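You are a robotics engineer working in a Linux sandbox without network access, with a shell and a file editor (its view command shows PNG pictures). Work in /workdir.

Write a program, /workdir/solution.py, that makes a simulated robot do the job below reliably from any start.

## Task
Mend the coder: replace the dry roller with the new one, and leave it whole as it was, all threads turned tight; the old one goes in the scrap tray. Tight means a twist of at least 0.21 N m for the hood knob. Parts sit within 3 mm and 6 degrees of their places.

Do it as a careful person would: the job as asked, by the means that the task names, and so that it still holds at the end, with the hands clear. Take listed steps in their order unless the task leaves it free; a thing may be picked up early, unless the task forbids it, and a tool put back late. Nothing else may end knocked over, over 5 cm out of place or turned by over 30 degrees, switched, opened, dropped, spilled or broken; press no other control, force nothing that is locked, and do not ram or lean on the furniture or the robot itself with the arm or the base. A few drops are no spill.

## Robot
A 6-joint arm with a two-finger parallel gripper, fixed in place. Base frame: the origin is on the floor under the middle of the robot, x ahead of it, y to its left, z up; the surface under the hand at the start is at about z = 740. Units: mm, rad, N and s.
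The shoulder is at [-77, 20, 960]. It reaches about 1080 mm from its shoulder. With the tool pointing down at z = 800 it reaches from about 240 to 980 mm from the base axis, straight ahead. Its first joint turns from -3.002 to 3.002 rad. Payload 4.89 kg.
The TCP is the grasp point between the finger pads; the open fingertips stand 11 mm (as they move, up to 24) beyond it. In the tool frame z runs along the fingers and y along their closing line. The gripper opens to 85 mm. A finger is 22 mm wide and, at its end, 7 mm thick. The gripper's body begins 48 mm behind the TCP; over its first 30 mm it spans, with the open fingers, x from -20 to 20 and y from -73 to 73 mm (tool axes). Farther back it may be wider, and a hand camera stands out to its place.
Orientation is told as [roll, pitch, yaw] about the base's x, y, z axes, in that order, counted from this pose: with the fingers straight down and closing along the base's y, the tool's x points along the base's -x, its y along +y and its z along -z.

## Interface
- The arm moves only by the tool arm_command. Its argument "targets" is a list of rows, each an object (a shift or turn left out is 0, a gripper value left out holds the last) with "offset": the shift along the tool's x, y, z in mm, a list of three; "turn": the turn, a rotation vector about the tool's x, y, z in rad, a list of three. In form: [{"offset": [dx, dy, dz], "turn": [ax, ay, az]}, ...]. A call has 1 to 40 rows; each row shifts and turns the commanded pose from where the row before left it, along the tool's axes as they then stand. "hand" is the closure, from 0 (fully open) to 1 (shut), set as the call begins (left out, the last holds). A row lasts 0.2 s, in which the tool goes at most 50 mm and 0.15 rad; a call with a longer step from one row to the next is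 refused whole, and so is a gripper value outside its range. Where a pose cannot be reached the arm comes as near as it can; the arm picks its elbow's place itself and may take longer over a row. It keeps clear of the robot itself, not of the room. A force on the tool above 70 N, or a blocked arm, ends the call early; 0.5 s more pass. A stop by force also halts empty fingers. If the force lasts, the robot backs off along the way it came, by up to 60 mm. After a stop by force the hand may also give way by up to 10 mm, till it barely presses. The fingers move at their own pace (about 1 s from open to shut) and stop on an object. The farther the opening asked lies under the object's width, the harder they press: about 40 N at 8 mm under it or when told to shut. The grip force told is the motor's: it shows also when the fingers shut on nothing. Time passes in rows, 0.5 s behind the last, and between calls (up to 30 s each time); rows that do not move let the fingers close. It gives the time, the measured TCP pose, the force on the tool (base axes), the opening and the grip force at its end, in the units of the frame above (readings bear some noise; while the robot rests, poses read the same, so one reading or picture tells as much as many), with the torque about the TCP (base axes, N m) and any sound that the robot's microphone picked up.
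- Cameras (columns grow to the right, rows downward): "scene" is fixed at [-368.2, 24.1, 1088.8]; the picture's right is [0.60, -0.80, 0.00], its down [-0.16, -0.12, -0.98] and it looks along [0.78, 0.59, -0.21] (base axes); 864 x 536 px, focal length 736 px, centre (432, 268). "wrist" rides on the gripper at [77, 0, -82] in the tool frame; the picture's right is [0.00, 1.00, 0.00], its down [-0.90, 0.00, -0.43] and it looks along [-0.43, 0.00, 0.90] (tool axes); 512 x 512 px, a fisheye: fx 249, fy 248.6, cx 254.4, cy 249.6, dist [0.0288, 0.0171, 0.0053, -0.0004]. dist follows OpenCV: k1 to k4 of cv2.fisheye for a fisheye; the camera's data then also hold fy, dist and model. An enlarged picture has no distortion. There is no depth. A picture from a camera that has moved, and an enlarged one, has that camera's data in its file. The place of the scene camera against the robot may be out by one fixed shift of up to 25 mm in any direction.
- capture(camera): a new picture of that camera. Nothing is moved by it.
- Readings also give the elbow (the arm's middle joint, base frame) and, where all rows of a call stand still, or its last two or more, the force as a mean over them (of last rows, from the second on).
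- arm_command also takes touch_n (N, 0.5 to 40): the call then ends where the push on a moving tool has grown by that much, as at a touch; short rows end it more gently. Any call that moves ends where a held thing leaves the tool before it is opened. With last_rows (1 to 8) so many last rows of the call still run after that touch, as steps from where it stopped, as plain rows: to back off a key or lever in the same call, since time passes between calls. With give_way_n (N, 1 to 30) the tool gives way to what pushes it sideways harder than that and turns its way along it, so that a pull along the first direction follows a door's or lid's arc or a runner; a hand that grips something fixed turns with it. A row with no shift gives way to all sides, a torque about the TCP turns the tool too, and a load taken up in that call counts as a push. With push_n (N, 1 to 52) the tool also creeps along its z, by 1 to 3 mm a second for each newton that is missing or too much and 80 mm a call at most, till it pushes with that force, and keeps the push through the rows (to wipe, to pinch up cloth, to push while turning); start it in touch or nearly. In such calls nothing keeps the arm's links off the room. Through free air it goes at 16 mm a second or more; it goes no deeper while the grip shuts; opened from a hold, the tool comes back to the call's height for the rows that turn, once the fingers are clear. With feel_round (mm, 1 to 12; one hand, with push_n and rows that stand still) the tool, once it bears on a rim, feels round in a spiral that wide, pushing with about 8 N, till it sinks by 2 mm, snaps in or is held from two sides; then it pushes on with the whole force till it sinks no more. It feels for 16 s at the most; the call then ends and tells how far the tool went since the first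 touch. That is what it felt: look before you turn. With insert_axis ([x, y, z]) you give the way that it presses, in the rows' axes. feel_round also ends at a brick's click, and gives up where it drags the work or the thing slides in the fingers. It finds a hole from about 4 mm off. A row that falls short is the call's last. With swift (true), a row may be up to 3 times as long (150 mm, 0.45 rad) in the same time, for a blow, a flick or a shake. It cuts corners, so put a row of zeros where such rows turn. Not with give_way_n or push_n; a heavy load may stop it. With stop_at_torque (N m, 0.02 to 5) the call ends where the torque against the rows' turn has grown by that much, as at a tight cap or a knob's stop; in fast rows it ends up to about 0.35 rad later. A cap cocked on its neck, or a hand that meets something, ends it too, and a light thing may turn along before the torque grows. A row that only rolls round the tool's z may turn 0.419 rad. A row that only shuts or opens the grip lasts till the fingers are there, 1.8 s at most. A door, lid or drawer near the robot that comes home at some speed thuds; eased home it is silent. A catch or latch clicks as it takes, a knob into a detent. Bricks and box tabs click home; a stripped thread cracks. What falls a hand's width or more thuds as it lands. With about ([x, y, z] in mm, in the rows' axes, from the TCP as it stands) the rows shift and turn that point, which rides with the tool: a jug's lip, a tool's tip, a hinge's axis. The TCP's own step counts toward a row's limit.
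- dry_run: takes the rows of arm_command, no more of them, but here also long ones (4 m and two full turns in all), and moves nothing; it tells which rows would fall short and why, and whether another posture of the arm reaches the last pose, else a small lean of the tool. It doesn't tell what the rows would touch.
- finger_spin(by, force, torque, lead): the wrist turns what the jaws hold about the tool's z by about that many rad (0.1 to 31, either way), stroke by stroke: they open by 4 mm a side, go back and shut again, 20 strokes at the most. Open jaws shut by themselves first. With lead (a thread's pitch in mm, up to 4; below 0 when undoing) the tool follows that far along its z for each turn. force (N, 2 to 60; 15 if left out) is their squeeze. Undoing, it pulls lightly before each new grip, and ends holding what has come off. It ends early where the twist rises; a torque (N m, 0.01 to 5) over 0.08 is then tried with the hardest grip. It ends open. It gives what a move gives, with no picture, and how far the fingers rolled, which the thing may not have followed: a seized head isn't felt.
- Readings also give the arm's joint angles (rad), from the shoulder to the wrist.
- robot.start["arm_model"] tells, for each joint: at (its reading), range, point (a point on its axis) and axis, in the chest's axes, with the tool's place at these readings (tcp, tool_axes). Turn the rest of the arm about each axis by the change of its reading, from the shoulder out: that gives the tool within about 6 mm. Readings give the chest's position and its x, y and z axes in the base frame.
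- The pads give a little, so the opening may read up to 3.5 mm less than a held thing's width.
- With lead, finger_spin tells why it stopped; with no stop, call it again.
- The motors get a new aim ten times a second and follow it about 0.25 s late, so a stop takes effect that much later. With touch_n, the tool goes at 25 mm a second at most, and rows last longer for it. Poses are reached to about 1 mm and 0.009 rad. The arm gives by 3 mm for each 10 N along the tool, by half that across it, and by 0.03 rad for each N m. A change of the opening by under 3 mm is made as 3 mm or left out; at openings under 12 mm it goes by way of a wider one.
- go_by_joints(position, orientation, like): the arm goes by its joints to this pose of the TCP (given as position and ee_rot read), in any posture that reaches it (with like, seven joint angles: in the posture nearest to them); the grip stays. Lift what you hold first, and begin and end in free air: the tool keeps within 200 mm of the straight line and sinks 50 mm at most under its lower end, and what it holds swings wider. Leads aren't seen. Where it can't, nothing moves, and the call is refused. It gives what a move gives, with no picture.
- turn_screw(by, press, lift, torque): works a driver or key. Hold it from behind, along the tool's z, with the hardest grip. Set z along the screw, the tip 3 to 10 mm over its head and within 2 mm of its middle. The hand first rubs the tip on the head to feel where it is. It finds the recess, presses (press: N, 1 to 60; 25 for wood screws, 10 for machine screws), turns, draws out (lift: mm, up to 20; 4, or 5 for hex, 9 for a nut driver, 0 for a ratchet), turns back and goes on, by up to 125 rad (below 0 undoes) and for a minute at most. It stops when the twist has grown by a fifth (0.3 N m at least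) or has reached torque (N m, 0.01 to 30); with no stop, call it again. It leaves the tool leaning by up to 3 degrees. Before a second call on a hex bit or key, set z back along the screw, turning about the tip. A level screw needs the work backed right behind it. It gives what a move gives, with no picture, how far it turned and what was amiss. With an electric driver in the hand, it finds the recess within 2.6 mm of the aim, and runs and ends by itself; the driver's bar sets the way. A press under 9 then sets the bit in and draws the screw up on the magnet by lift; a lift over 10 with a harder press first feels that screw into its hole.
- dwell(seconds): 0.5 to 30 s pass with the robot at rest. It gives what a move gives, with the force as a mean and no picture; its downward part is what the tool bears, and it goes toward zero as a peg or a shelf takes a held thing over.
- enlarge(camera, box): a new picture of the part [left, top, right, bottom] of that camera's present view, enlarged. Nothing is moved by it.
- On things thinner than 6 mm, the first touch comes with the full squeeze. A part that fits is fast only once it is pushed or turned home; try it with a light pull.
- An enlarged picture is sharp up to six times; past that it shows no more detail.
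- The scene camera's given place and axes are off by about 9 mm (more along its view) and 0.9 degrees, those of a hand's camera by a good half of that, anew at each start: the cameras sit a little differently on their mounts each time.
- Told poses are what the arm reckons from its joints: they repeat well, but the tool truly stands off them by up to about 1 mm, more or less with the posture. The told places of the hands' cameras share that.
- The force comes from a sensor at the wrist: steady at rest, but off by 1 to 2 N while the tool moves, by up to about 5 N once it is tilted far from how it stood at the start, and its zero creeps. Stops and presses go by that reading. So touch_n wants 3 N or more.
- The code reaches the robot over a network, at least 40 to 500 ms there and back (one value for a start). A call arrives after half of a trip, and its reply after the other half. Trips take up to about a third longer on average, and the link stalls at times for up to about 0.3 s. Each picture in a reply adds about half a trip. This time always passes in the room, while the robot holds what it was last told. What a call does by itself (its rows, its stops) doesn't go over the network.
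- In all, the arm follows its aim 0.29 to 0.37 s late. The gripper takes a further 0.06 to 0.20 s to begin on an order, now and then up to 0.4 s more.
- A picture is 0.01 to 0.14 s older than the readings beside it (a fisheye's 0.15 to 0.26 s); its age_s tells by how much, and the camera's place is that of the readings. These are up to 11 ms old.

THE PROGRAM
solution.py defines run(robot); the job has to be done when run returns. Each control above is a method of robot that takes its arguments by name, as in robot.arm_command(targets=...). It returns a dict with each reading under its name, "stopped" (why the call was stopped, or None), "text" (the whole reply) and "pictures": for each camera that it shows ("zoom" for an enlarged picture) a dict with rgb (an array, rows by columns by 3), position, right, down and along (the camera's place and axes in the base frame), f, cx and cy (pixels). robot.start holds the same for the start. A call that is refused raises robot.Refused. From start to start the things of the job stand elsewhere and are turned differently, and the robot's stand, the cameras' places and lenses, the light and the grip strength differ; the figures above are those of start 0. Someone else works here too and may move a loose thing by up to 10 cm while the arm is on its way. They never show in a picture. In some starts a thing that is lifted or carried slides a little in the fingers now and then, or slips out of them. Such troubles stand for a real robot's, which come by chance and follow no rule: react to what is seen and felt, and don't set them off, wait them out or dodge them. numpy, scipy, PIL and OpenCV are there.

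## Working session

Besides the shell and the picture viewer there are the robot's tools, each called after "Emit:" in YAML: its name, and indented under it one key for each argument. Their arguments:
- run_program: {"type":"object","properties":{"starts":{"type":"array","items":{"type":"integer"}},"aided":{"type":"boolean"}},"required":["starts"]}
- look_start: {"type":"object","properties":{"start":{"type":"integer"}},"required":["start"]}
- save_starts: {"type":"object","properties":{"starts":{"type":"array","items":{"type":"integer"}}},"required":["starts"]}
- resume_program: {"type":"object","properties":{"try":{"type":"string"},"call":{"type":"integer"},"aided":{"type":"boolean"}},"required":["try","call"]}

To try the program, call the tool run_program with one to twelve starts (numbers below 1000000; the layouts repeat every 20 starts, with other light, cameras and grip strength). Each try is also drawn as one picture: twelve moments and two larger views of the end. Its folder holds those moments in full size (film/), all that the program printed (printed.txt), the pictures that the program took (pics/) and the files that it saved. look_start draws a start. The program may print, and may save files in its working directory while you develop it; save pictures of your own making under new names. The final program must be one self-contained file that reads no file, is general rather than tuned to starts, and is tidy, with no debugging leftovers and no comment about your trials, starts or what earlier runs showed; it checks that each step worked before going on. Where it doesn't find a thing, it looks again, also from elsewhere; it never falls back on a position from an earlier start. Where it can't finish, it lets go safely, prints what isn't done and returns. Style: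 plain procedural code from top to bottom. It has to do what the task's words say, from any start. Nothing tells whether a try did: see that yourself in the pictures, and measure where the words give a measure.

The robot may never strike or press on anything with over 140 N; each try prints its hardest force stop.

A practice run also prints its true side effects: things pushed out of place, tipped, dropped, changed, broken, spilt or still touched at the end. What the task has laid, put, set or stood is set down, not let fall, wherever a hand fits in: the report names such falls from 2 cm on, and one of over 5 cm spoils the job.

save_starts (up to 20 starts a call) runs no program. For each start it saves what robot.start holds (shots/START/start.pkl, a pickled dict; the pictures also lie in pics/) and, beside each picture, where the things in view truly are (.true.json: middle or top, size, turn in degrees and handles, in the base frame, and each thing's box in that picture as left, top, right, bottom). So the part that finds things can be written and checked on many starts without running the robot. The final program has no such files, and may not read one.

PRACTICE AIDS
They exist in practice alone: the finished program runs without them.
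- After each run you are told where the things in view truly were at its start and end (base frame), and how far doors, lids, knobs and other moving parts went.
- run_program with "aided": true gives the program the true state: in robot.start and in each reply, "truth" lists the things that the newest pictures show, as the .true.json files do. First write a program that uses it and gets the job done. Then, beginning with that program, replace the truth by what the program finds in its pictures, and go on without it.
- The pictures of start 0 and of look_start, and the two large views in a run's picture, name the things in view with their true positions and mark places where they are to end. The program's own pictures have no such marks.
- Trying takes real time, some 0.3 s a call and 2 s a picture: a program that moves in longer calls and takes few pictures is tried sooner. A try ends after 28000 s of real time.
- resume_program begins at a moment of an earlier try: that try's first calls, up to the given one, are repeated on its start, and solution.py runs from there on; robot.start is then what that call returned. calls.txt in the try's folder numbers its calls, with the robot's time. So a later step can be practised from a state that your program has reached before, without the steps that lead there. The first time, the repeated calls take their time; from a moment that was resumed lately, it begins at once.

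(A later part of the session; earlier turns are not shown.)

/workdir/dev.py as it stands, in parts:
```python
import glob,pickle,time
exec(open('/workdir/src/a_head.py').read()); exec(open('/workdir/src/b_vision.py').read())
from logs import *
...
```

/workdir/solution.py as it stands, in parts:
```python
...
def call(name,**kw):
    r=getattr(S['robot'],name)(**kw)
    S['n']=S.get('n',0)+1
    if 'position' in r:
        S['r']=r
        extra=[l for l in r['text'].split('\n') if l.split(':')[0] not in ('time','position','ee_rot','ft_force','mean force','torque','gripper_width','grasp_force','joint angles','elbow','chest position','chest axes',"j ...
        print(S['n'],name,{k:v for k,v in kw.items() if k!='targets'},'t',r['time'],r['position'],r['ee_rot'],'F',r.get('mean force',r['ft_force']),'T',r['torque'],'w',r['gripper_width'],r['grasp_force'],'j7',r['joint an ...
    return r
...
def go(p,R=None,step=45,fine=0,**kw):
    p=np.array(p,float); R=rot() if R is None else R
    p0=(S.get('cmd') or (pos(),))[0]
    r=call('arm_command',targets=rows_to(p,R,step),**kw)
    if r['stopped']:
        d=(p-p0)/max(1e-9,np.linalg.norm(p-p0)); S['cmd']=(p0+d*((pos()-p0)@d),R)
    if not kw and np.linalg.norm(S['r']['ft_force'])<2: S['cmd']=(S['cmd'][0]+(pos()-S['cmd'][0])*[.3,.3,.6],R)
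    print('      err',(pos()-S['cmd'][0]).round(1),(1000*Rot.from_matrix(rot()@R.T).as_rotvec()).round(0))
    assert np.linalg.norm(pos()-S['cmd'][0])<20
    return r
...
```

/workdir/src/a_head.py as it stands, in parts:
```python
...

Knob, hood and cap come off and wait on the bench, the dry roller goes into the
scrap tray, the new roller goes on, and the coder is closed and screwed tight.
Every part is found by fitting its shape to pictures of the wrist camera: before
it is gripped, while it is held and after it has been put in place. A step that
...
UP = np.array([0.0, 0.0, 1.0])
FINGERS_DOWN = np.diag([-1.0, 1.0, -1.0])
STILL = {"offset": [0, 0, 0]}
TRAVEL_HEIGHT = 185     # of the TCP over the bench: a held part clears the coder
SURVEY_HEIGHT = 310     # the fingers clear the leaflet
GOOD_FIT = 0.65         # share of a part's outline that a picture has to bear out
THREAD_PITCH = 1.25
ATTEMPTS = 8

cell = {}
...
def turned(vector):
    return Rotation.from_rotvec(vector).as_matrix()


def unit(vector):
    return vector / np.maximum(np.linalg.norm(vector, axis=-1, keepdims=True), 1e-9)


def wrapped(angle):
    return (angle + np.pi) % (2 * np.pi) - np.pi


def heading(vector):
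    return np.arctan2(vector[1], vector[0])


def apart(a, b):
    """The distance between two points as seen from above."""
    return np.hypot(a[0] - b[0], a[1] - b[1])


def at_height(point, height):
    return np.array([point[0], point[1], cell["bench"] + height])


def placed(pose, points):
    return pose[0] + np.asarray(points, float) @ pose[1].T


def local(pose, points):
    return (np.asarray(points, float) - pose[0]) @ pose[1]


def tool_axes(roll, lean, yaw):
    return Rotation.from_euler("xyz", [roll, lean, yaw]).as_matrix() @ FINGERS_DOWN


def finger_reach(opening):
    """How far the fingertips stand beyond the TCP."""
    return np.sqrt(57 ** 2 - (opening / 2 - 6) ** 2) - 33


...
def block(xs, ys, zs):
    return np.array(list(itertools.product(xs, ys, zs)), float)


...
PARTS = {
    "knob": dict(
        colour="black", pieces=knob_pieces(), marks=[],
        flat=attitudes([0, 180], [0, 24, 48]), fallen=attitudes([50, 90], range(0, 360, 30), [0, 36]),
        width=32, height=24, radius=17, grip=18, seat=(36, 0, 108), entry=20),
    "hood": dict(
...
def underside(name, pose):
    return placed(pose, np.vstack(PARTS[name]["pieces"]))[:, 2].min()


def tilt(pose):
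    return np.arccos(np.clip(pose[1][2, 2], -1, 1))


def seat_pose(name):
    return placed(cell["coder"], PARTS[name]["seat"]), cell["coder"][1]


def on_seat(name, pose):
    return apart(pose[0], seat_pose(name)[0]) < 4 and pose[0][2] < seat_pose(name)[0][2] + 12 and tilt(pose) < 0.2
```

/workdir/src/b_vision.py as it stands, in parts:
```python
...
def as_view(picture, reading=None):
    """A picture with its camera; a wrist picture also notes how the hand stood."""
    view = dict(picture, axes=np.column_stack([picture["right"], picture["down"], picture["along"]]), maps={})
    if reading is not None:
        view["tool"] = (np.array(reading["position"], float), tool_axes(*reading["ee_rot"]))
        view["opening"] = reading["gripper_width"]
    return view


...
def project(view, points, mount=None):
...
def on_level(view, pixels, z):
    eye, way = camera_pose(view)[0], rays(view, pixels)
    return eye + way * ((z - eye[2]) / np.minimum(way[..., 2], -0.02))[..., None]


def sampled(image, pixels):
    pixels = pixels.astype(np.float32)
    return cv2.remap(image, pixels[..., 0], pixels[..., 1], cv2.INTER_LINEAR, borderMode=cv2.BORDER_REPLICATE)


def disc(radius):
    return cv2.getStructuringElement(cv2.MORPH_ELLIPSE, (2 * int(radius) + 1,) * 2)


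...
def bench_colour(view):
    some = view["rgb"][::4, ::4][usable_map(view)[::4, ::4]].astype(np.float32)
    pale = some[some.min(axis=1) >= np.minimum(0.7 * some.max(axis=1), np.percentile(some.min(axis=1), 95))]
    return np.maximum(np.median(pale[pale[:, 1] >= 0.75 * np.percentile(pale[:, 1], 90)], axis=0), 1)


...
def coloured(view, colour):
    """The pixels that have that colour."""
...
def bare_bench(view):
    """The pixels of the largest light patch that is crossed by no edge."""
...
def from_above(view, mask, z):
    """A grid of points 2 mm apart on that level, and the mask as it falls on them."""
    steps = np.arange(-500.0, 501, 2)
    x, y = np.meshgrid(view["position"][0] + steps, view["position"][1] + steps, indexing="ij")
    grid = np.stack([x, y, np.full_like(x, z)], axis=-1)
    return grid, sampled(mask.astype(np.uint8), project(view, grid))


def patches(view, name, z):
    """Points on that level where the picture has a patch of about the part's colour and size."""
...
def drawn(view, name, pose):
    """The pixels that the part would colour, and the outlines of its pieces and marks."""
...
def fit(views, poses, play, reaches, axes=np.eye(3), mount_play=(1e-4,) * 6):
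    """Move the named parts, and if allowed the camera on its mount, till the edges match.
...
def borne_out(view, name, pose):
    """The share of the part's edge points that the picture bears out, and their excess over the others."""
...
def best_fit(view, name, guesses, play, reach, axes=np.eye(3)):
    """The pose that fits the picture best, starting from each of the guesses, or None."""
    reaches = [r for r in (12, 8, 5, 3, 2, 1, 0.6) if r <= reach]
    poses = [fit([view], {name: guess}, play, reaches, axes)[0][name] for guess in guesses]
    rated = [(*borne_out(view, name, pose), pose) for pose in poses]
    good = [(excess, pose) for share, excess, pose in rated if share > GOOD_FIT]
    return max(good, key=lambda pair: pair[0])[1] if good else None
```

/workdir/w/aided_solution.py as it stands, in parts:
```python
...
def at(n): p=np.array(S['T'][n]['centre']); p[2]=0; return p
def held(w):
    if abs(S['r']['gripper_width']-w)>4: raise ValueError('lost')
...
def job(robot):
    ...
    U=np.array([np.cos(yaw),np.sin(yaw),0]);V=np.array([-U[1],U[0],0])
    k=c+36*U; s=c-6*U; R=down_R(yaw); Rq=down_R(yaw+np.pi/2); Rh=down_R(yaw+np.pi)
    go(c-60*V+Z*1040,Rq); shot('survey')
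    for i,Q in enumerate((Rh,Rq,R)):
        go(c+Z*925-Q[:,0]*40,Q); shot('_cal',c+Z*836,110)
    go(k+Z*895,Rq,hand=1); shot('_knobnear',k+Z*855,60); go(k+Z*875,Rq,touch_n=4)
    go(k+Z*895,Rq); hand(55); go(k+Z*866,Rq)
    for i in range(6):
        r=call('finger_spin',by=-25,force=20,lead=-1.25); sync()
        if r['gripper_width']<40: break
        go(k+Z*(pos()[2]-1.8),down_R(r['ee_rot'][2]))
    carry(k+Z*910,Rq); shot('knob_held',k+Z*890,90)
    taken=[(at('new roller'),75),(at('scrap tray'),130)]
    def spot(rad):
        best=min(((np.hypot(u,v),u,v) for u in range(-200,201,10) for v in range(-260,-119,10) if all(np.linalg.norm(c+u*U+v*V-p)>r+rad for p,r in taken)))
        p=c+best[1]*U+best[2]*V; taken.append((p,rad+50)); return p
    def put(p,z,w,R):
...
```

View /workdir/w/a.png

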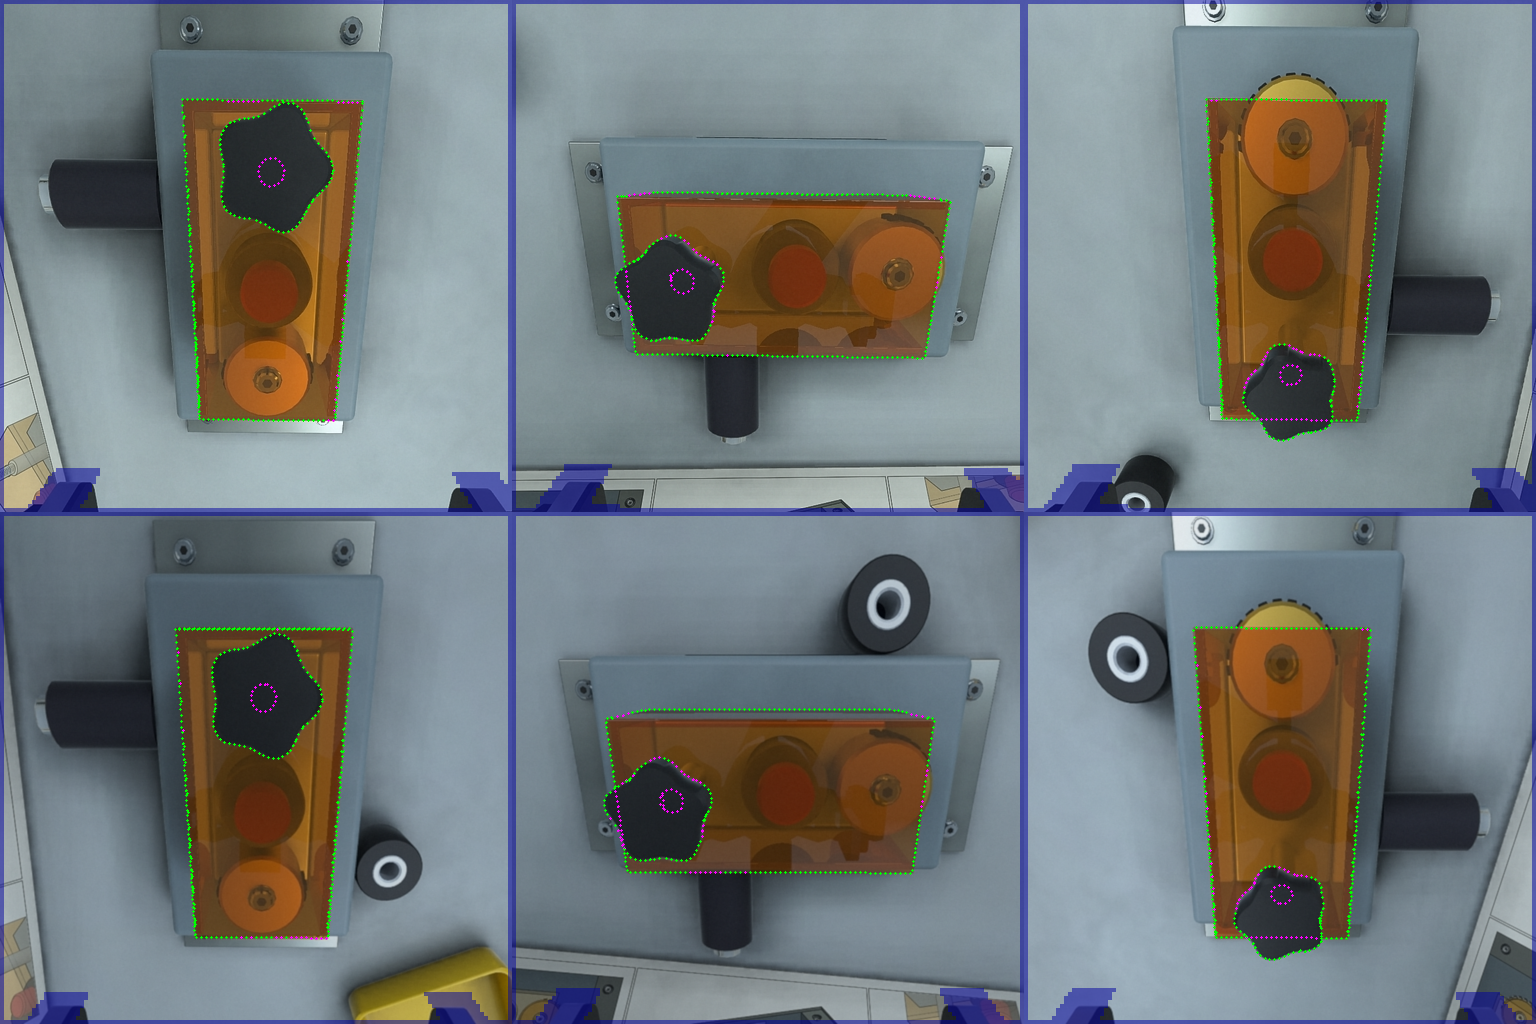

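```bash
cd /workdir && cat > src/c_motion.py <<'E'


# ---------------------------------------------------------------- moving

def hand_pose():
    return np.array(cell["reading"]["position"], float), tool_axes(*cell["reading"]["ee_rot"])


def hand_angles():
    """The yaw and the lean that the hand is aimed at."""
    _, lean, yaw = Rotation.from_matrix(cell["aim"][1] @ FINGERS_DOWN).as_euler("xyz")
    return yaw, lean


def held_pose():
    hand = hand_pose()
    return placed(hand, cell["hold"][0]), hand[1] @ cell["hold"][1]


def hold(name, pose):
    hand = hand_pose()
    cell["held"], cell["hold"] = name, (local(hand, pose[0]), hand[1].T @ pose[1])


def command(call, **arguments):
    """Give the robot an order, and make sure that what was held is still held."""
    reply = cell["reading"] = getattr(cell["robot"], call)(**arguments)
    name = cell["held"]
    if name:
        cell["seen"][name] = held_pose()
        if "left the tool" in reply["text"] or reply["gripper_width"] < PARTS[name]["width"] - 5:
            cell["held"], cell["aim"] = None, hand_pose()
            raise RuntimeError(f"the {name} slipped out of the fingers")
    return reply


def rows_to(position, yaw, lean, longest=45, widest=0.14):
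    """Rows along a straight line, turning the way that keeps the last joint off its ends."""
    start, axes = cell["aim"]
    start_yaw, start_lean = hand_angles()
    wrist = cell["reading"]["joint angles"][6] + wrapped(heading(position - cell["pivot"]) - heading(start - cell["pivot"]))
    turn = wrist - wrapped(wrist - (yaw - start_yaw))
    count = 1 + int(max(np.linalg.norm(position - start) / longest, np.hypot(turn, lean - start_lean) / widest))
    rows = []
    for share in np.arange(1, count + 1) / count:
        following = tool_axes(0, start_lean + share * (lean - start_lean), start_yaw + share * turn)
        rows.append({"offset": ((position - start) @ axes / count).tolist(),
                     "turn": Rotation.from_matrix(axes.T @ following).as_rotvec().tolist()})
        axes = following
    return rows


def in_reach(position, yaw, lean, onward=0):
    """Whether the hand can get there, and on from there along its fingers."""
    rows = rows_to(position, yaw, lean, 300, 0.8) + [{"offset": [0, 0, float(onward)]}]
    return "would fall short" not in cell["robot"].dry_run(targets=rows)


def move(position, angles=None, longest=45, **options):
    """Go in a straight line. Tells whether a touch that was asked for ended the move."""
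    yaw, lean = hand_angles() if angles is None else angles
    start, axes = cell["aim"][0], tool_axes(0, lean, yaw)
    rows = rows_to(position, yaw, lean, longest) + [STILL] * 2
    for first in range(0, len(rows), 40):
        reply = command("arm_command", targets=rows[first:first + 40], **options)
        if reply["stopped"]:
            break
    here, way = hand_pose(), unit(position - start)
    twist = Rotation.from_matrix(here[1] @ axes.T).as_rotvec()
    if "touch_n" in options and "as much as was asked" in (reply["stopped"] or ""):
        cell["aim"] = start + way * ((here[0] - start) @ way), axes
        return True
    if reply["stopped"] or np.linalg.norm(here[0] - position) > 8 or np.linalg.norm(twist) > 0.06:
        cell["aim"] = here
        raise RuntimeError(f"the arm stopped short ({reply['stopped']})")
    cell["aim"] = position + 0.5 * (here[0] - position), turned(0.4 * twist) @ axes
    return False


def closure(opening):
    return float(np.clip(1 - opening / 85, 0, 1))


def set_fingers(opening):
    return command("arm_command", targets=[STILL], hand=closure(opening))["gripper_width"]


def rise():
    """Draw the hand back along its fingers, up to where it can travel."""
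    position, axes = cell["aim"]
    missing = cell["bench"] + TRAVEL_HEIGHT - position[2]
    if missing > 5:
        move(position + axes[:, 2] * missing / axes[2, 2])


def hover(point, height=TRAVEL_HEIGHT, yaw=None, **options):
    """Go over a point with the fingers down, or as near to it as the arm reaches."""
    rise()
    position, yaw = at_height(point, height), cell["facing"] if yaw is None else yaw
    outward = unit((position - cell["pivot"]) * [1, 1, 0])
    for nearer in (0, 30, 60, 100, 150, 220, 300, -100):
        if in_reach(position - nearer * outward, yaw, 0):
            return move(position - nearer * outward, (yaw, 0), **options)
    raise RuntimeError("the arm does not reach a place to look from")


def felt_top(name, pose, force=4):
    """The height of a part's top, by a touch of the shut fingers from above."""
    top = pose[0] + UP * (PARTS[name]["height"] / 2 + finger_reach(0))
    move(at_height(top, TRAVEL_HEIGHT), hand=1.0)
    if not move(top - 15 * UP, longest=10, touch_n=force):
        raise RuntimeError(f"the fingers do not find the top of the {name}")
    height = hand_pose()[0][2] - finger_reach(0)
    rise()
    return height
E
cat > src/d_look.py <<'E'


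# ---------------------------------------------------------------- looking

def wide_view():
    return as_view(cell["robot"].capture(camera="wrist")["pictures"]["wrist"], cell["reading"])


def close_view(point, radius):
    """An enlarged picture of what lies round a point, or the whole one if that takes up most of it."""
    first, hand = cell["first view"], hand_pose()
    lens = dict(first, position=placed(hand, local(first["tool"], first["position"])),
                axes=hand[1] @ first["tool"][1].T @ first["axes"])
    middle, size = project(lens, point), np.array(first["rgb"].shape[1::-1])
    half = max(40, lens["f"] * radius / np.linalg.norm(point - lens["position"]))
    if half > 130 or np.linalg.norm(middle - size / 2) + half > size.min() / 2:
        return wide_view()
    box = [int(edge) for edge in np.concatenate([middle - half, middle + half])]
    return as_view(cell["robot"].enlarge(camera="wrist", box=box)["pictures"]["zoom"], cell["reading"])


def seen_again(name, pose):
    """The part's pose if it still is about where it was, else None."""
    view = close_view(pose[0], PARTS[name]["radius"] + 25)
    for play in ((4, 4, 0.2, 0.002, 0.002, 0.15), (4, 4, 4, 0.1, 0.1, 0.15)):
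        found = best_fit(view, name, [pose], play, 5)
        if found:
            return found
    return None


def resting_poses(view, name, patch, attitudes, levels):
    pixel = project(view, patch)
    return [(on_level(view, pixel, cell["bench"] + level - underside(name, (np.zeros(3), axes))), axes)
            for axes in attitudes for level in levels]


def sighted(name):
    """The part's pose as the camera finds it from here, else None."""
    part, last = PARTS[name], cell["seen"].get(name)
    found = last and seen_again(name, last)
    if found:
        return found
    near = (last or cell["coder"])[0]
    spots = sorted(patches(wide_view(), name, cell["bench"] + 0.7 * part["height"]), key=lambda spot: apart(spot, near))
    views = []
    for spot in spots[:8]:
        views.append(close_view(spot, part["radius"] + 35))
        guesses = resting_poses(views[-1], name, spot, part["flat"], [0])
        found = best_fit(views[-1], name, guesses, (8, 8, 0.2, 0.002, 0.002, 0.3), 4 + part["radius"] / 7)
        if found:
            return found
    for spot, view in zip(spots[:4], views):
        levels = [0, 36, 70, 96] if apart(spot, cell["coder"][0]) < 130 else [0]
        guesses = resting_poses(view, name, spot, part["flat"] + part["fallen"], levels)
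        found = best_fit(view, name, guesses, (8, 8, 8, 0.3, 0.3, 0.3), 4 + part["radius"] / 7)
        if found:
            return found
    return None


def locate(name):
    """Look for a part where it last was, then from above all round the coder. Ends over it."""
    around = [(0, -60), (220, -60), (-220, -60), (0, -280), (320, 60), (-320, 60), (280, -280), (-280, -280)]
    lookouts = [(placed(cell["coder"], [x, y, 0]), SURVEY_HEIGHT) for x, y in around]
    if name in cell["seen"]:
        lookouts.insert(0, (cell["seen"][name][0], TRAVEL_HEIGHT))
    for point, height in lookouts:
        hover(point, height, **({} if cell["held"] else {"hand": 0.0}))
        pose = sighted(name)
        if pose and (height > TRAVEL_HEIGHT or apart(pose[0], point) > 20):
            cell["seen"][name] = pose
            hover(pose[0])
            pose = sighted(name)
        if pose:
            cell["seen"][name] = pose
            return pose
        cell["seen"].pop(name, None)
    raise RuntimeError(f"the {name} is nowhere to be seen")


def check_hold():
    """Measure how the part sits in the fingers. Tells whether the picture showed it."""
    name, (middle, axes), tool = cell["held"], held_pose(), hand_pose()[1]
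    view = close_view(middle, PARTS[name]["radius"] + 25)
    found = best_fit(view, name, [(middle, axes)], (2, 1, 2, 0.002, 0.02, 0.2), 3, tool)
    if not found:
        spins = (-0.42, 0, 0.42) if name == "knob" else (0,)
        guesses = [(middle + tool @ [x, 0, z], turned(tool[:, 1] * swing) @ axes @ turned(UP * spin))
                   for x, z, swing, spin in itertools.product((-8, 0, 8), (-10, 0, 10), (-0.3, 0, 0.3), spins)]
        found = best_fit(view, name, guesses, (8, 1, 8, 0.002, 0.3, 0.2), 5, tool)
    if found:
        hold(name, found)
    return bool(found)


def bench_room(name=None, pose=None):
    """A grid of points on the bench, and how far each is from anything but bare bench and this part."""
    view = wide_view()
    bare = bare_bench(view)
    if name:
        halo = 12 * view["f"] / np.linalg.norm(pose[0] - view["position"])
        bare |= cv2.dilate(drawn(view, name, pose)[0], disc(halo)) > 0
    grid, bare = from_above(view, bare, cell["bench"])
    bare = cv2.morphologyEx(bare, cv2.MORPH_CLOSE, disc(2))
    return grid, 2 * (cv2.distanceTransform(bare, cv2.DIST_L2, 5) - cv2.distanceTransform(1 - bare, cv2.DIST_L2, 5))


def crowding(grid, room, hand, opening):
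    """How near the fingers, the gripper's body, the camera and the wrist would come to other things."""
    side = opening / 2
    points = placed(hand, np.vstack([
        block((-11, 11), (-side - 5, side + 5), (20,)), block((0,), (-side - 25, side + 25), (-20,)),
        block((-20, 20), (-73, 73), (-55,)), block((70, 100), (-15, 15), (-65,)), block((-40, 40), (0,), (-150, -240))]))
    gaps = sampled(room, ((points - grid[0, 0]) / 2)[None, :, 1::-1])[0]
    return np.exp(-(np.maximum(gaps, -40) + 0.4 * (points[:, 2] - cell["bench"])) / 15).sum()


def coder_in_view(patch):
    """The poses of hood and knob, if the coder stands at this amber patch."""
    view = close_view(patch, 130)
    guesses = [(at_height(patch, PARTS["hood"]["seat"][2]), axes) for axes in PARTS["hood"]["flat"][:9]]
    hood = best_fit(view, "hood", guesses, (10, 10, 10, 0.002, 0.002, 0.3), 12)
    for axes in ([hood[1], hood[1] @ turned(UP * np.pi)] if hood else []):
        middle = placed((hood[0], axes), np.subtract(PARTS["knob"]["seat"], PARTS["hood"]["seat"]))
        knob = best_fit(view, "knob", [(middle, spun) for spun in attitudes([0], [0, 24, 48])], (4, 4, 4, 0.002, 0.002, 0.3), 5)
        if knob:
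            return {"hood": (hood[0], axes), "knob": knob}
    return None


def search_coder():
    """Look where the scene camera has something amber, then all along the bench."""
    scene = as_view(cell["robot"].capture(camera="scene")["pictures"]["scene"])
    _, _, stats, middles = cv2.connectedComponentsWithStats(coloured(scene, "amber").astype(np.uint8))
    largest = np.argsort(-stats[1:, cv2.CC_STAT_AREA])[:2]
    lookouts = [on_level(scene, middles[1 + label], cell["bench"] + 66) for label in largest]
    lookouts = [point for point in lookouts if 350 < apart(point, cell["pivot"]) < 1100]
    lookouts += [cell["pivot"] + turned(UP * angle) @ [650, 0, 0] for angle in (1.4, 0.9, 0.45, 0, -0.45, -0.9, -1.4)]
    for point in lookouts:
        outward = unit((point - cell["pivot"]) * [1, 1, 0])
        hover(point - 70 * outward, SURVEY_HEIGHT, heading(outward), hand=0.0)
        view = wide_view()
        cell["white"] = bench_colour(view)
        for patch in patches(view, "hood", cell["bench"] + 96):
            for yaw in heading(patch - cell["pivot"]) + np.array([0, 0.8, -0.8]):
                hover(patch, SURVEY_HEIGHT, yaw)
                poses = coder_in_view(patch)
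                if poses:
                    return poses
    raise RuntimeError("the coder is nowhere to be seen")


def measure_coder():
    """Find the coder, and from three views of it and a touch, its place and the camera's place on its mount."""
    poses, views = search_coder(), []
    yaw = heading(poses["hood"][1][:, 0])
    for side in (np.pi, 0, np.pi / 2):
        hover(poses["hood"][0] + turned(UP * (yaw + side)) @ [40, 0, 0], yaw=yaw + side)
        views.append(close_view(poses["hood"][0] + 30 * UP, 80))
    for touched in (False, True):
        poses = {name: (at_height(pose[0], PARTS[name]["seat"][2]), turned(UP * heading(pose[1][:, 0])))
                 for name, pose in poses.items()}
        poses, cell["mount"] = fit(views, poses, (5, 5, 1e-4, 1e-4, 1e-4, 0.1), (12, 8, 5, 3, 2, 1, 0.6),
                                   mount_play=(6, 6, 6, 0.012, 0.012, 0.012))
        if min(np.mean([borne_out(view, name, poses[name])[0] for view in views]) for name in poses) < GOOD_FIT:
            cell["mount"] = np.zeros(6)
            raise RuntimeError("the views of the coder do not agree")
        if not touched:
            cell["bench"] = felt_top("knob", poses["knob"]) - PARTS["knob"]["seat"][2] - PARTS["knob"]["height"] / 2
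    axes = poses["hood"][1]
    origins = [poses[name][0] - axes @ PARTS[name]["seat"] for name in poses]
    cell["coder"], cell["facing"] = (np.mean(origins, axis=0), axes), heading(axes[:, 1])
    cell["seen"] = {name: seat_pose(name) for name in ("hood", "cap", "dry roller")} | {"knob": poses["knob"]}
E
cat > src/e_job.py <<'E'


# ---------------------------------------------------------------- handling parts

def open_width(name):
    return min(85, PARTS[name]["width"] + 24)


def grip_point(name, pose, axes):
    """The TCP's place to grip a part, with the fingertips short of what it rests on."""
    point = pose[0] - PARTS[name]["grip"] * axes[:, 2]
    tips = placed((point, axes), block((-11, 11), (0,), (finger_reach(PARTS[name]["width"]),)))
    return point + axes[:, 2] * max(0, underside(name, pose) + 2 - tips[:, 2].min()) / axes[2, 2]


def upright_lean(name, axis):
    """The lean that sets a part upright whose axis points this way in the tool's frame."""
    x, _, z = FINGERS_DOWN @ axis
    lean = -np.arctan2(x, z)
    if "roller" in name:
        return (lean + 1.2) % np.pi - 1.2
    return (lean + 2.4) % (2 * np.pi) - 2.4


def choose_grip(name, pose):
    """The hand's yaw and lean to take a part: in reach, clear of other things, and fit to set it upright."""
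    if on_seat(name, pose):
        return cell["facing"] if name == "knob" else heading(pose[1][:, 0] if name == "hood" else cell["coder"][1][:, 0]), 0
    if name == "hood":
        yaws = heading(pose[1][:, 0]) + np.array([0, np.pi])
    elif np.sin(tilt(pose)) > 0.15:
        yaws = heading(pose[1][:, 2]) + np.array([0, np.pi])
    else:
        yaws = cell["facing"] + np.radians(np.arange(0, 360, 15))
    grid, room = bench_room(name, pose)
    options = []
    for yaw, lean in itertools.product(yaws, (0, -0.3, -0.55)):
        axes = tool_axes(0, lean, yaw)
        point, needed = grip_point(name, pose, axes), upright_lean(name, pose[1][:, 2] @ axes)
        cost = crowding(grid, room, (point, axes), open_width(name)) + 0.05 * abs(wrapped(yaw - cell["facing"]))
        cost += 2 * abs(lean) + 5 * abs(needed - np.clip(needed, *LEAN_RANGE))
        cost += sum(5 for other in cell["bumped"] if abs(wrapped(yaw - other)) < 0.4)
        options.append((cost, yaw, lean, point, axes[:, 2]))
    for _, yaw, lean, point, way in sorted(options, key=lambda option: option[0]):
        back = (point[2] - cell["bench"] - TRAVEL_HEIGHT) / way[2]
        if in_reach(point - back * way, yaw, lean, back):
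            return yaw, lean
    raise RuntimeError(f"the {name} is out of reach")


def straddle(name, pose):
    """Bring the open fingers down round a part, looking at it on the way. Gives its pose."""
    yaw, lean = choose_grip(name, pose)
    axes = tool_axes(0, lean, yaw)
    point = grip_point(name, pose, axes)
    move(point + axes[:, 2] * (cell["bench"] + TRAVEL_HEIGHT - point[2]) / axes[2, 2], (yaw, lean), hand=closure(open_width(name)))
    for back in (max(35, min(70, cell["bench"] + TRAVEL_HEIGHT - point[2] - 10)), 35, 0):
        if move(grip_point(name, pose, axes) - back * axes[:, 2], (yaw, lean), longest=10, touch_n=4):
            cell["bumped"].append(yaw)
            raise RuntimeError(f"the hand touched something on its way to the {name}")
        pose = seen_again(name, pose)
        if not pose or abs(local((pose[0], axes), hand_pose()[0])[1]) > 7:
            raise RuntimeError(f"the {name} is no longer where it was")
    return pose


def spin_knob(way, **options):
    """Turn the knob on its stud until finger_spin names a reason to stop. Gives that reply."""
    seat, start = seat_pose("knob")[0], hand_pose()[0][2]
    turns = 0
    for _ in range(7):
        reply = command("finger_spin", by=25 * way, force=20, lead=THREAD_PITCH * way, **options)
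        cell["aim"] = hand_pose()
        if reply["stopped"] or "stopped:" in reply["text"]:
            return reply
        turns += float(reply["fingers rolled"]) / (2 * np.pi)
        lift = np.clip(start - turns * THREAD_PITCH - seat[2] - PARTS["knob"]["grip"], 0, THREAD_LENGTH)
        move(seat + UP * (PARTS["knob"]["grip"] + lift), (hand_angles()[0], 0))
    raise RuntimeError("the knob turns without end")


def take(name, pose):
    """Grip a part and lift it; the knob is first turned off its stud."""
    pose = straddle(name, pose)
    if name == "knob" and on_seat(name, pose):
        before = hand_pose()
        spin_knob(-1)
        middle = hand_pose()[0] - UP * (before[0][2] - pose[0][2])
        pose = middle, hand_pose()[1] @ FINGERS_DOWN @ turned(UP * np.pi / 2)
    else:
        set_fingers(PARTS[name]["width"] - 8)
    if abs(cell["reading"]["gripper_width"] - PARTS[name]["width"]) > 4:
        set_fingers(open_width(name))
        raise RuntimeError(f"the fingers did not close on the {name}")
    hold(name, pose)
    cell["bumped"] = []
    position, axes = cell["aim"]
    move(position - 20 * axes[:, 2], longest=5)
    rise()


def release():
    name, cell["held"] = cell["held"], None
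    set_fingers(open_width(name))
    rise()


def lower_onto(point, height, yaw):
    """Set the held part down, as upright as the hand can, on something at that height over the bench."""
    name = cell["held"]
    for clear in (None, 25, -8):
        lean = np.clip(upright_lean(name, cell["hold"][1][:, 2]), *LEAN_RANGE)
        axes = tool_axes(0, lean, yaw)
        pose = axes @ cell["hold"][0], axes @ cell["hold"][1]
        tips = block((-11, 11), (0,), (finger_reach(PARTS[name]["width"]),)) @ axes.T
        rest = at_height(point - pose[0], height - min(underside(name, pose), tips[:, 2].min()))
        if clear is None:
            move(at_height(rest, TRAVEL_HEIGHT), (yaw, lean))
        else:
            move(cell["aim"][0], (yaw, lean))
            if move(rest + clear * UP, (yaw, lean), longest=10, touch_n=4):
                if hand_pose()[0][2] > rest[2] + 12:
                    raise RuntimeError(f"something is in the way of the {name}")
                return release()
        check_hold()
    raise RuntimeError(f"the {name} came to no rest")


def park():
    """Set the held part down on a bare spot of the bench before the coder."""
    name = cell["held"]
    hover(cell["coder"][0])
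    check_hold()
    grid, room = bench_room()
    x, y, _ = np.moveaxis(local(cell["coder"], grid), -1, 0)
    cost = np.hypot(x, y) + 6 * np.maximum(PARTS[name]["radius"] + 70 - room, 0) + 1000 * (y > -100)
    best = np.unravel_index(cost.argmin(), cost.shape)
    if room[best] < PARTS[name]["radius"] + 15:
        raise RuntimeError(f"there is no room on the bench for the {name}")
    lean = np.clip(upright_lean(name, cell["hold"][1][:, 2]), *LEAN_RANGE)
    options = []
    for turn in np.radians(np.arange(-150, 151, 30)):
        axes = tool_axes(0, lean, cell["facing"] + turn)
        hand = grid[best] + UP * PARTS[name]["height"] / 2 - axes @ cell["hold"][0], axes
        options.append((crowding(grid, room, hand, open_width(name)) + 0.1 * abs(turn), cell["facing"] + turn, hand[0]))
    for _, yaw, point in sorted(options, key=lambda option: option[0]):
        if in_reach(at_height(point, TRAVEL_HEIGHT), yaw, lean):
            return lower_onto(grid[best], 0, yaw)
    raise RuntimeError(f"the arm does not reach the free spot for the {name}")


def seating_pose(name):
    """The TCP's place, and the hand's yaw and lean, that put the held part on its seat."""
    if not check_hold():
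        raise RuntimeError(f"the picture does not show how the {name} sits in the fingers")
    middle, axes = cell["hold"]
    lean = upright_lean(name, axes[:, 2])
    if abs(lean) > 0.15 or abs(middle[0]) > 8 or not -4 < middle[2] - PARTS[name]["grip"] < 10:
        raise RuntimeError(f"the {name} needs a new grip")
    lean = lean if abs(lean) > 0.02 else 0
    yaw = cell["facing"] if name == "knob" else heading(cell["coder"][1][:, 0])
    if name == "hood":
        yaw -= heading(tool_axes(0, lean, 0) @ axes[:, 0])
    rest = seat_pose(name)[0] + UP * (THREAD_LENGTH if name == "knob" else 0)
    return rest - tool_axes(0, lean, yaw) @ middle, (yaw, lean)


def seat(name):
    """Lower the held part onto its seat, feeling round for it if need be, and let go once it is down."""
    entry = UP * PARTS[name]["entry"]
    goal, angles = seating_pose(name)
    move(at_height(goal, TRAVEL_HEIGHT), angles)
    for _ in range(3):
        for _ in range(3):
            move(goal + entry, angles, longest=20)
            goal, angles = seating_pose(name)
            if apart(hand_pose()[0], goal) < 0.8:
                break
        move(goal + entry, angles)
        move(goal - 5 * UP, angles, longest=10, touch_n=5)
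        if hand_pose()[0][2] > goal[2] + 1.8:
            command("arm_command", targets=[STILL] * 5, push_n=12, feel_round=5)
            cell["aim"] = hand_pose()
        if hand_pose()[0][2] < goal[2] + 2.5:
            cell["held"] = None
            set_fingers(open_width(name))
            return
        move(cell["aim"][0] * [1, 1, 0] + UP * (goal + entry)[2], longest=10)
    raise RuntimeError(f"the {name} does not go onto its seat")


# ---------------------------------------------------------------- the steps of the job

def take_off(name):
    pose = locate(name)
    x, y, _ = local(cell["coder"], pose[0])
    if abs(x) < 110 + PARTS[name]["radius"] and abs(y) < 55 + PARTS[name]["radius"]:
        take(name, pose)
        park()


def in_tray(pose, tray):
    return (np.abs(local(tray, pose[0])) < [55, 40, 22]).all()


def scrap(name):
    """Put a part into the scrap tray, unless it lies there, and see that it does."""
    for last in (False, True):
        tray, pose = locate("tray"), locate(name)
        if in_tray(pose, tray):
            return
        if last:
            raise RuntimeError(f"the {name} does not lie in the tray")
        take(name, pose)
        tray = locate("tray")
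        across = heading(tray[1][:, 1])
        lower_onto(tray[0], 4, across if np.cos(across - cell["facing"]) > 0 else across + np.pi)


def tighten_knob():
    """Screw the knob down from where it stands on the stud."""
    move(seat_pose("knob")[0] + UP * (PARTS["knob"]["grip"] + THREAD_LENGTH), (cell["facing"], 0))
    if "rose to the torque" not in spin_knob(1, torque=TIGHT)["text"]:
        raise RuntimeError("the knob did not come tight")


def put_on(name):
    """Put a part on its seat, and check by eye and by touch that it is home."""
    take(name, locate(name))
    seat(name)
    if name == "knob":
        tighten_knob()
    rise()
    hover(seat_pose(name)[0], yaw=hand_angles()[0], hand=0.0)
    cell["seen"][name] = seat_pose(name)
    pose = sighted(name)
    if not pose or not on_seat(name, pose):
        raise RuntimeError(f"the {name} is not on its seat")
    cell["seen"][name] = pose
    if "roller" not in name:
        high = felt_top(name, pose, 12 if name == "cap" else 4) - seat_pose(name)[0][2] - PARTS[name]["height"] / 2
        if high > 1.5:
            raise RuntimeError(f"the {name} stands {high:.1f} mm too high")


def persist(step, *arguments):
    """Try a step till it works, each time with an empty hand. Tells whether it did."""
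    for _ in range(ATTEMPTS):
        try:
            rise()
            if cell["held"]:
                park()
            step(*arguments)
            return True
        except (RuntimeError, cell["robot"].Refused) as mishap:
            print(f"Trying again: {mishap}.")
    return False


def hands_clear():
    """Leave the hand open and high. What could not be parked is lowered where it is."""
    if cell["held"]:
        move(at_height(cell["aim"][0], 20), longest=10, touch_n=4)
        release()
    rise()
    set_fingers(85)


def run(robot):
    start = robot.start
    chest = np.array(start["chest position"], float), np.array(start["chest axes"], float).T
    cell.update({"robot": robot, "reading": start, "bench": 740.0, "mount": np.zeros(6), "held": None, "seen": {},
                 "bumped": [], "pivot": placed(chest, start["arm_model"]["point"][0]),
                 "first view": as_view(start["pictures"]["wrist"], start)})
    cell["aim"] = hand_pose()
    steps = [("find the coder", measure_coder),
             ("unscrew the knob", take_off, "knob"),
             ("lift the hood off", take_off, "hood"),
             ("pull the cap off", take_off, "cap"),
             ("put the dry roller into the scrap tray", scrap, "dry roller"),
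             ("put the new roller on", put_on, "new roller"),
             ("press the cap on", put_on, "cap"),
             ("put the hood on", put_on, "hood"),
             ("screw the knob tight", put_on, "knob")]
    while steps and persist(*steps[0][1:]):
        steps.pop(0)
    persist(rise)
    try:
        hands_clear()
    except (RuntimeError, robot.Refused) as mishap:
        print(f"The hand may not be clear: {mishap}.")
    print("Not done: " + "; ".join(step[0] for step in steps) + "." if steps else "The coder is mended.")
E
python - <<'E'
s=open('/workdir/src/a_head.py').read()
s=s.replace('''THREAD_PITCH = 1.25
''','''LEAN_RANGE = (-0.55, 1.0)
THREAD_PITCH = 1.25
THREAD_LENGTH = 7       # from where the knob rests on the stud to where it is tight
TIGHT = 0.35            # N m at the wrist, well over the 0.21 asked for
''')
open('/workdir/src/a_head.py','w').write(s)
E
cat > harness.py <<'E'


# ======== development harness
import sys,time,pickle,io
_run=run
TN={'knob':'hood knob','hood':'amber hood','cap':'red retaining cap','dry roller':'dry roller','new roller':'new roller','tray':'scrap tray'}
_log=None; _views=[]; _n=[0]
def _p(*a): print(*a,file=_log,flush=True)
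def _f(x):
    if isinstance(x,tuple) and len(x)==2 and getattr(x[1],'shape',None)==(3,3): return f"{x[0].round(1)}{np.degrees(Rotation.from_matrix(x[1]).as_euler('ZYZ' if x[1][2,2]<.9999 else 'ZYX')).round(1)}"
    if isinstance(x,dict): return 'view' if 'rgb' in x else str({k:_f(v) for k,v in x.items()})
    if isinstance(x,(list,tuple)): return '['+','.join(_f(v) for v in x[:3])+']'
    if isinstance(x,(float,np.floating)): return f'{x:.2f}'
    if isinstance(x,np.ndarray): return str(x.round(2)) if x.size<7 else 'arr'
    return str(x)
class _R:
    def __init__(s,r): s.r=r; s.start=r.start; s.Refused=r.Refused
    def __getattr__(s,name):
        def f(**kw):
            r=getattr(s.r,name)(**kw); _n[0]+=1
            if 'position' in r:
                extra=[l for l in r['text'].split('\n') if l.split(':')[0] not in ('time','position','ee_rot','ft_force','mean force','torque','gripper_width','grasp_force','joint angles','elbow','chest position','chest axes',"joints allow a turn about the tool's z of")]
                _p('     ',_n[0],name,{k:(round(v,2) if isinstance(v,float) else v) for k,v in kw.items() if k!='targets'},'t',r['time'],r['position'],r['ee_rot'],'F',r.get('mean force',r['ft_force']),'T',r['torque'],'w',r['gripper_width'],'j7',r['joint angles'][6],[e.replace('the force on the tool changed by as much as was asked; the commanded pose now lies on the row\'s line, as far along as the tool got','TOUCH')[:250] for e in extra] or '')
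            elif name=='dry_run':
                if 'would fall short' in r: _p('     ',_n[0],'dry_run short')
            else:
                _p('     ',_n[0],name,kw.get('box',''),'truth',[(t['name'][:9],t['centre'],t['yaw'],t['tilt']) for t in r.get('truth',[]) if 'centre' in t and t['name']!='leaflet'] or '')
            return r
        return f
def _trace(name):
    g=globals()[name]
    def f(*a,**k):
        if name not in('best_fit','borne_out','seen_again','check_hold','felt_top','choose_grip','seating_pose','sighted','patches'): _p(name,*[_f(x) for x in a if not callable(x)])
        t=time.time()
        try: r=g(*a,**k)
        except RuntimeError as e: _p('!!',name,e); raise
        if name=='best_fit':
            v=a[0]
            if not _views or _views[-1]['v']['rgb'] is not v['rgb']: _views.append(dict(n=_n[0],v={k:x for k,x in v.items() if k!='maps'},fits=[],cell={k:cell.get(k) for k in('mount','white','bench','coder')}))
            _views[-1]['fits'].append((a[1],a[2],a[3:],r))
            _p('   fit',a[1],len(a[2]),'from',_f(a[2][0]) if a[2] else '','->',_f(r),_f(borne_out(v,a[1],r)[0]) if r else '',f'{time.time()-t:.1f}s')
        elif name=='check_hold': _p('   hold',r,cell['hold'][0].round(1),'lean',round(np.degrees(upright_lean(cell['held'],cell['hold'][1][:,2])),1))
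        elif name in('felt_top','choose_grip','seating_pose','patches'): _p('  ',name,'->',_f(r) if name!='patches' else [p.round().tolist() for p in r])
        elif name=='measure_coder': _p('   coder',_f(cell['coder']),cell['mount'].round(3))
        return r
    globals()[name]=f
for _name in 'best_fit check_hold felt_top choose_grip seating_pose patches locate take park seat lower_onto put_on take_off scrap measure_coder tighten_knob'.split(): _trace(_name)
def run(robot):
    global _log
    np.set_printoptions(precision=2,suppress=True,linewidth=200)
    _log=open('log.txt','w')
    try: _run(_R(robot))
    finally:
        for e in _views: e['v']['rgb']=cv2.imencode('.jpg',e['v']['rgb'],[1,97])[1]
        pickle.dump(_views,open('views.pkl','wb'))
E
cat > build.sh <<'E'
#!/bin/bash
# build.sh [extra files]: solution.py from the source parts
cd /workdir; cat src/a_head.py src/b_vision.py src/c_motion.py src/d_look.py src/e_job.py "$@" > solution.py; python -c "import ast;ast.parse(open('solution.py').read())"; wc -l solution.py
E
chmod +x build.sh; ./build.sh harness.py; df -h /workdir | tail -1; du -sh runs
```

```text
1072 solution.py
/dev/vda        252G  2.4G   79G   3% /
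946M	runs
```

Emit:
run_program:
  starts: [0]
  aided: true

```text
start 0: the program ran to its end; ended at 437 s after 153 calls; force stops 0; side effects: none; picture: runs/016_start0/film.png
truly, at the start (base frame, mm): new roller middle [535.0, 526.0, 756.0], turned 106.0 degrees; amber hood middle [384.0, 620.0, 806.0], turned 0.0 degrees; hood knob middle [420.0, 620.0, 848.0], turned 0.0 degrees; scrap tray top [65.0, 576.0, 744.0], turned 38.0 degrees; scrap tray middle [65.0, 576.0, 755.0], turned 38.0 degrees
truly, at the end (base frame, mm): new roller middle [535.0, 526.0, 756.0], turned 106.0 degrees; amber hood middle [384.0, 620.0, 806.0], turned 0.0 degrees; hood knob middle [373.0, 481.0, 752.0], turned -31.0 degrees; scrap tray top [65.0, 576.0, 744.0], turned 38.0 degrees; leaflet middle [410.0, 856.0, 873.0], turned 2.0 degrees; scrap tray middle [65.0, 576.0, 755.0], turned 38.0 degrees
Trying again: the hood is no longer where it was.
Trying again: the hood is no longer where it was.
Trying again: the hood is no longer where it was.
Trying again: the hood is no longer where it was.
Trying again: the hood is no longer where it was.
Trying again: the hood is no longer where it was.
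Trying again: the hood is no longer where it was.
Trying again: the hood is no longer where it was.
Not done: lift the hood off; pull the cap off; put the dry roller into the scrap tray; put the new roller on; press the cap on; put the hood on; screw the knob tight.
```

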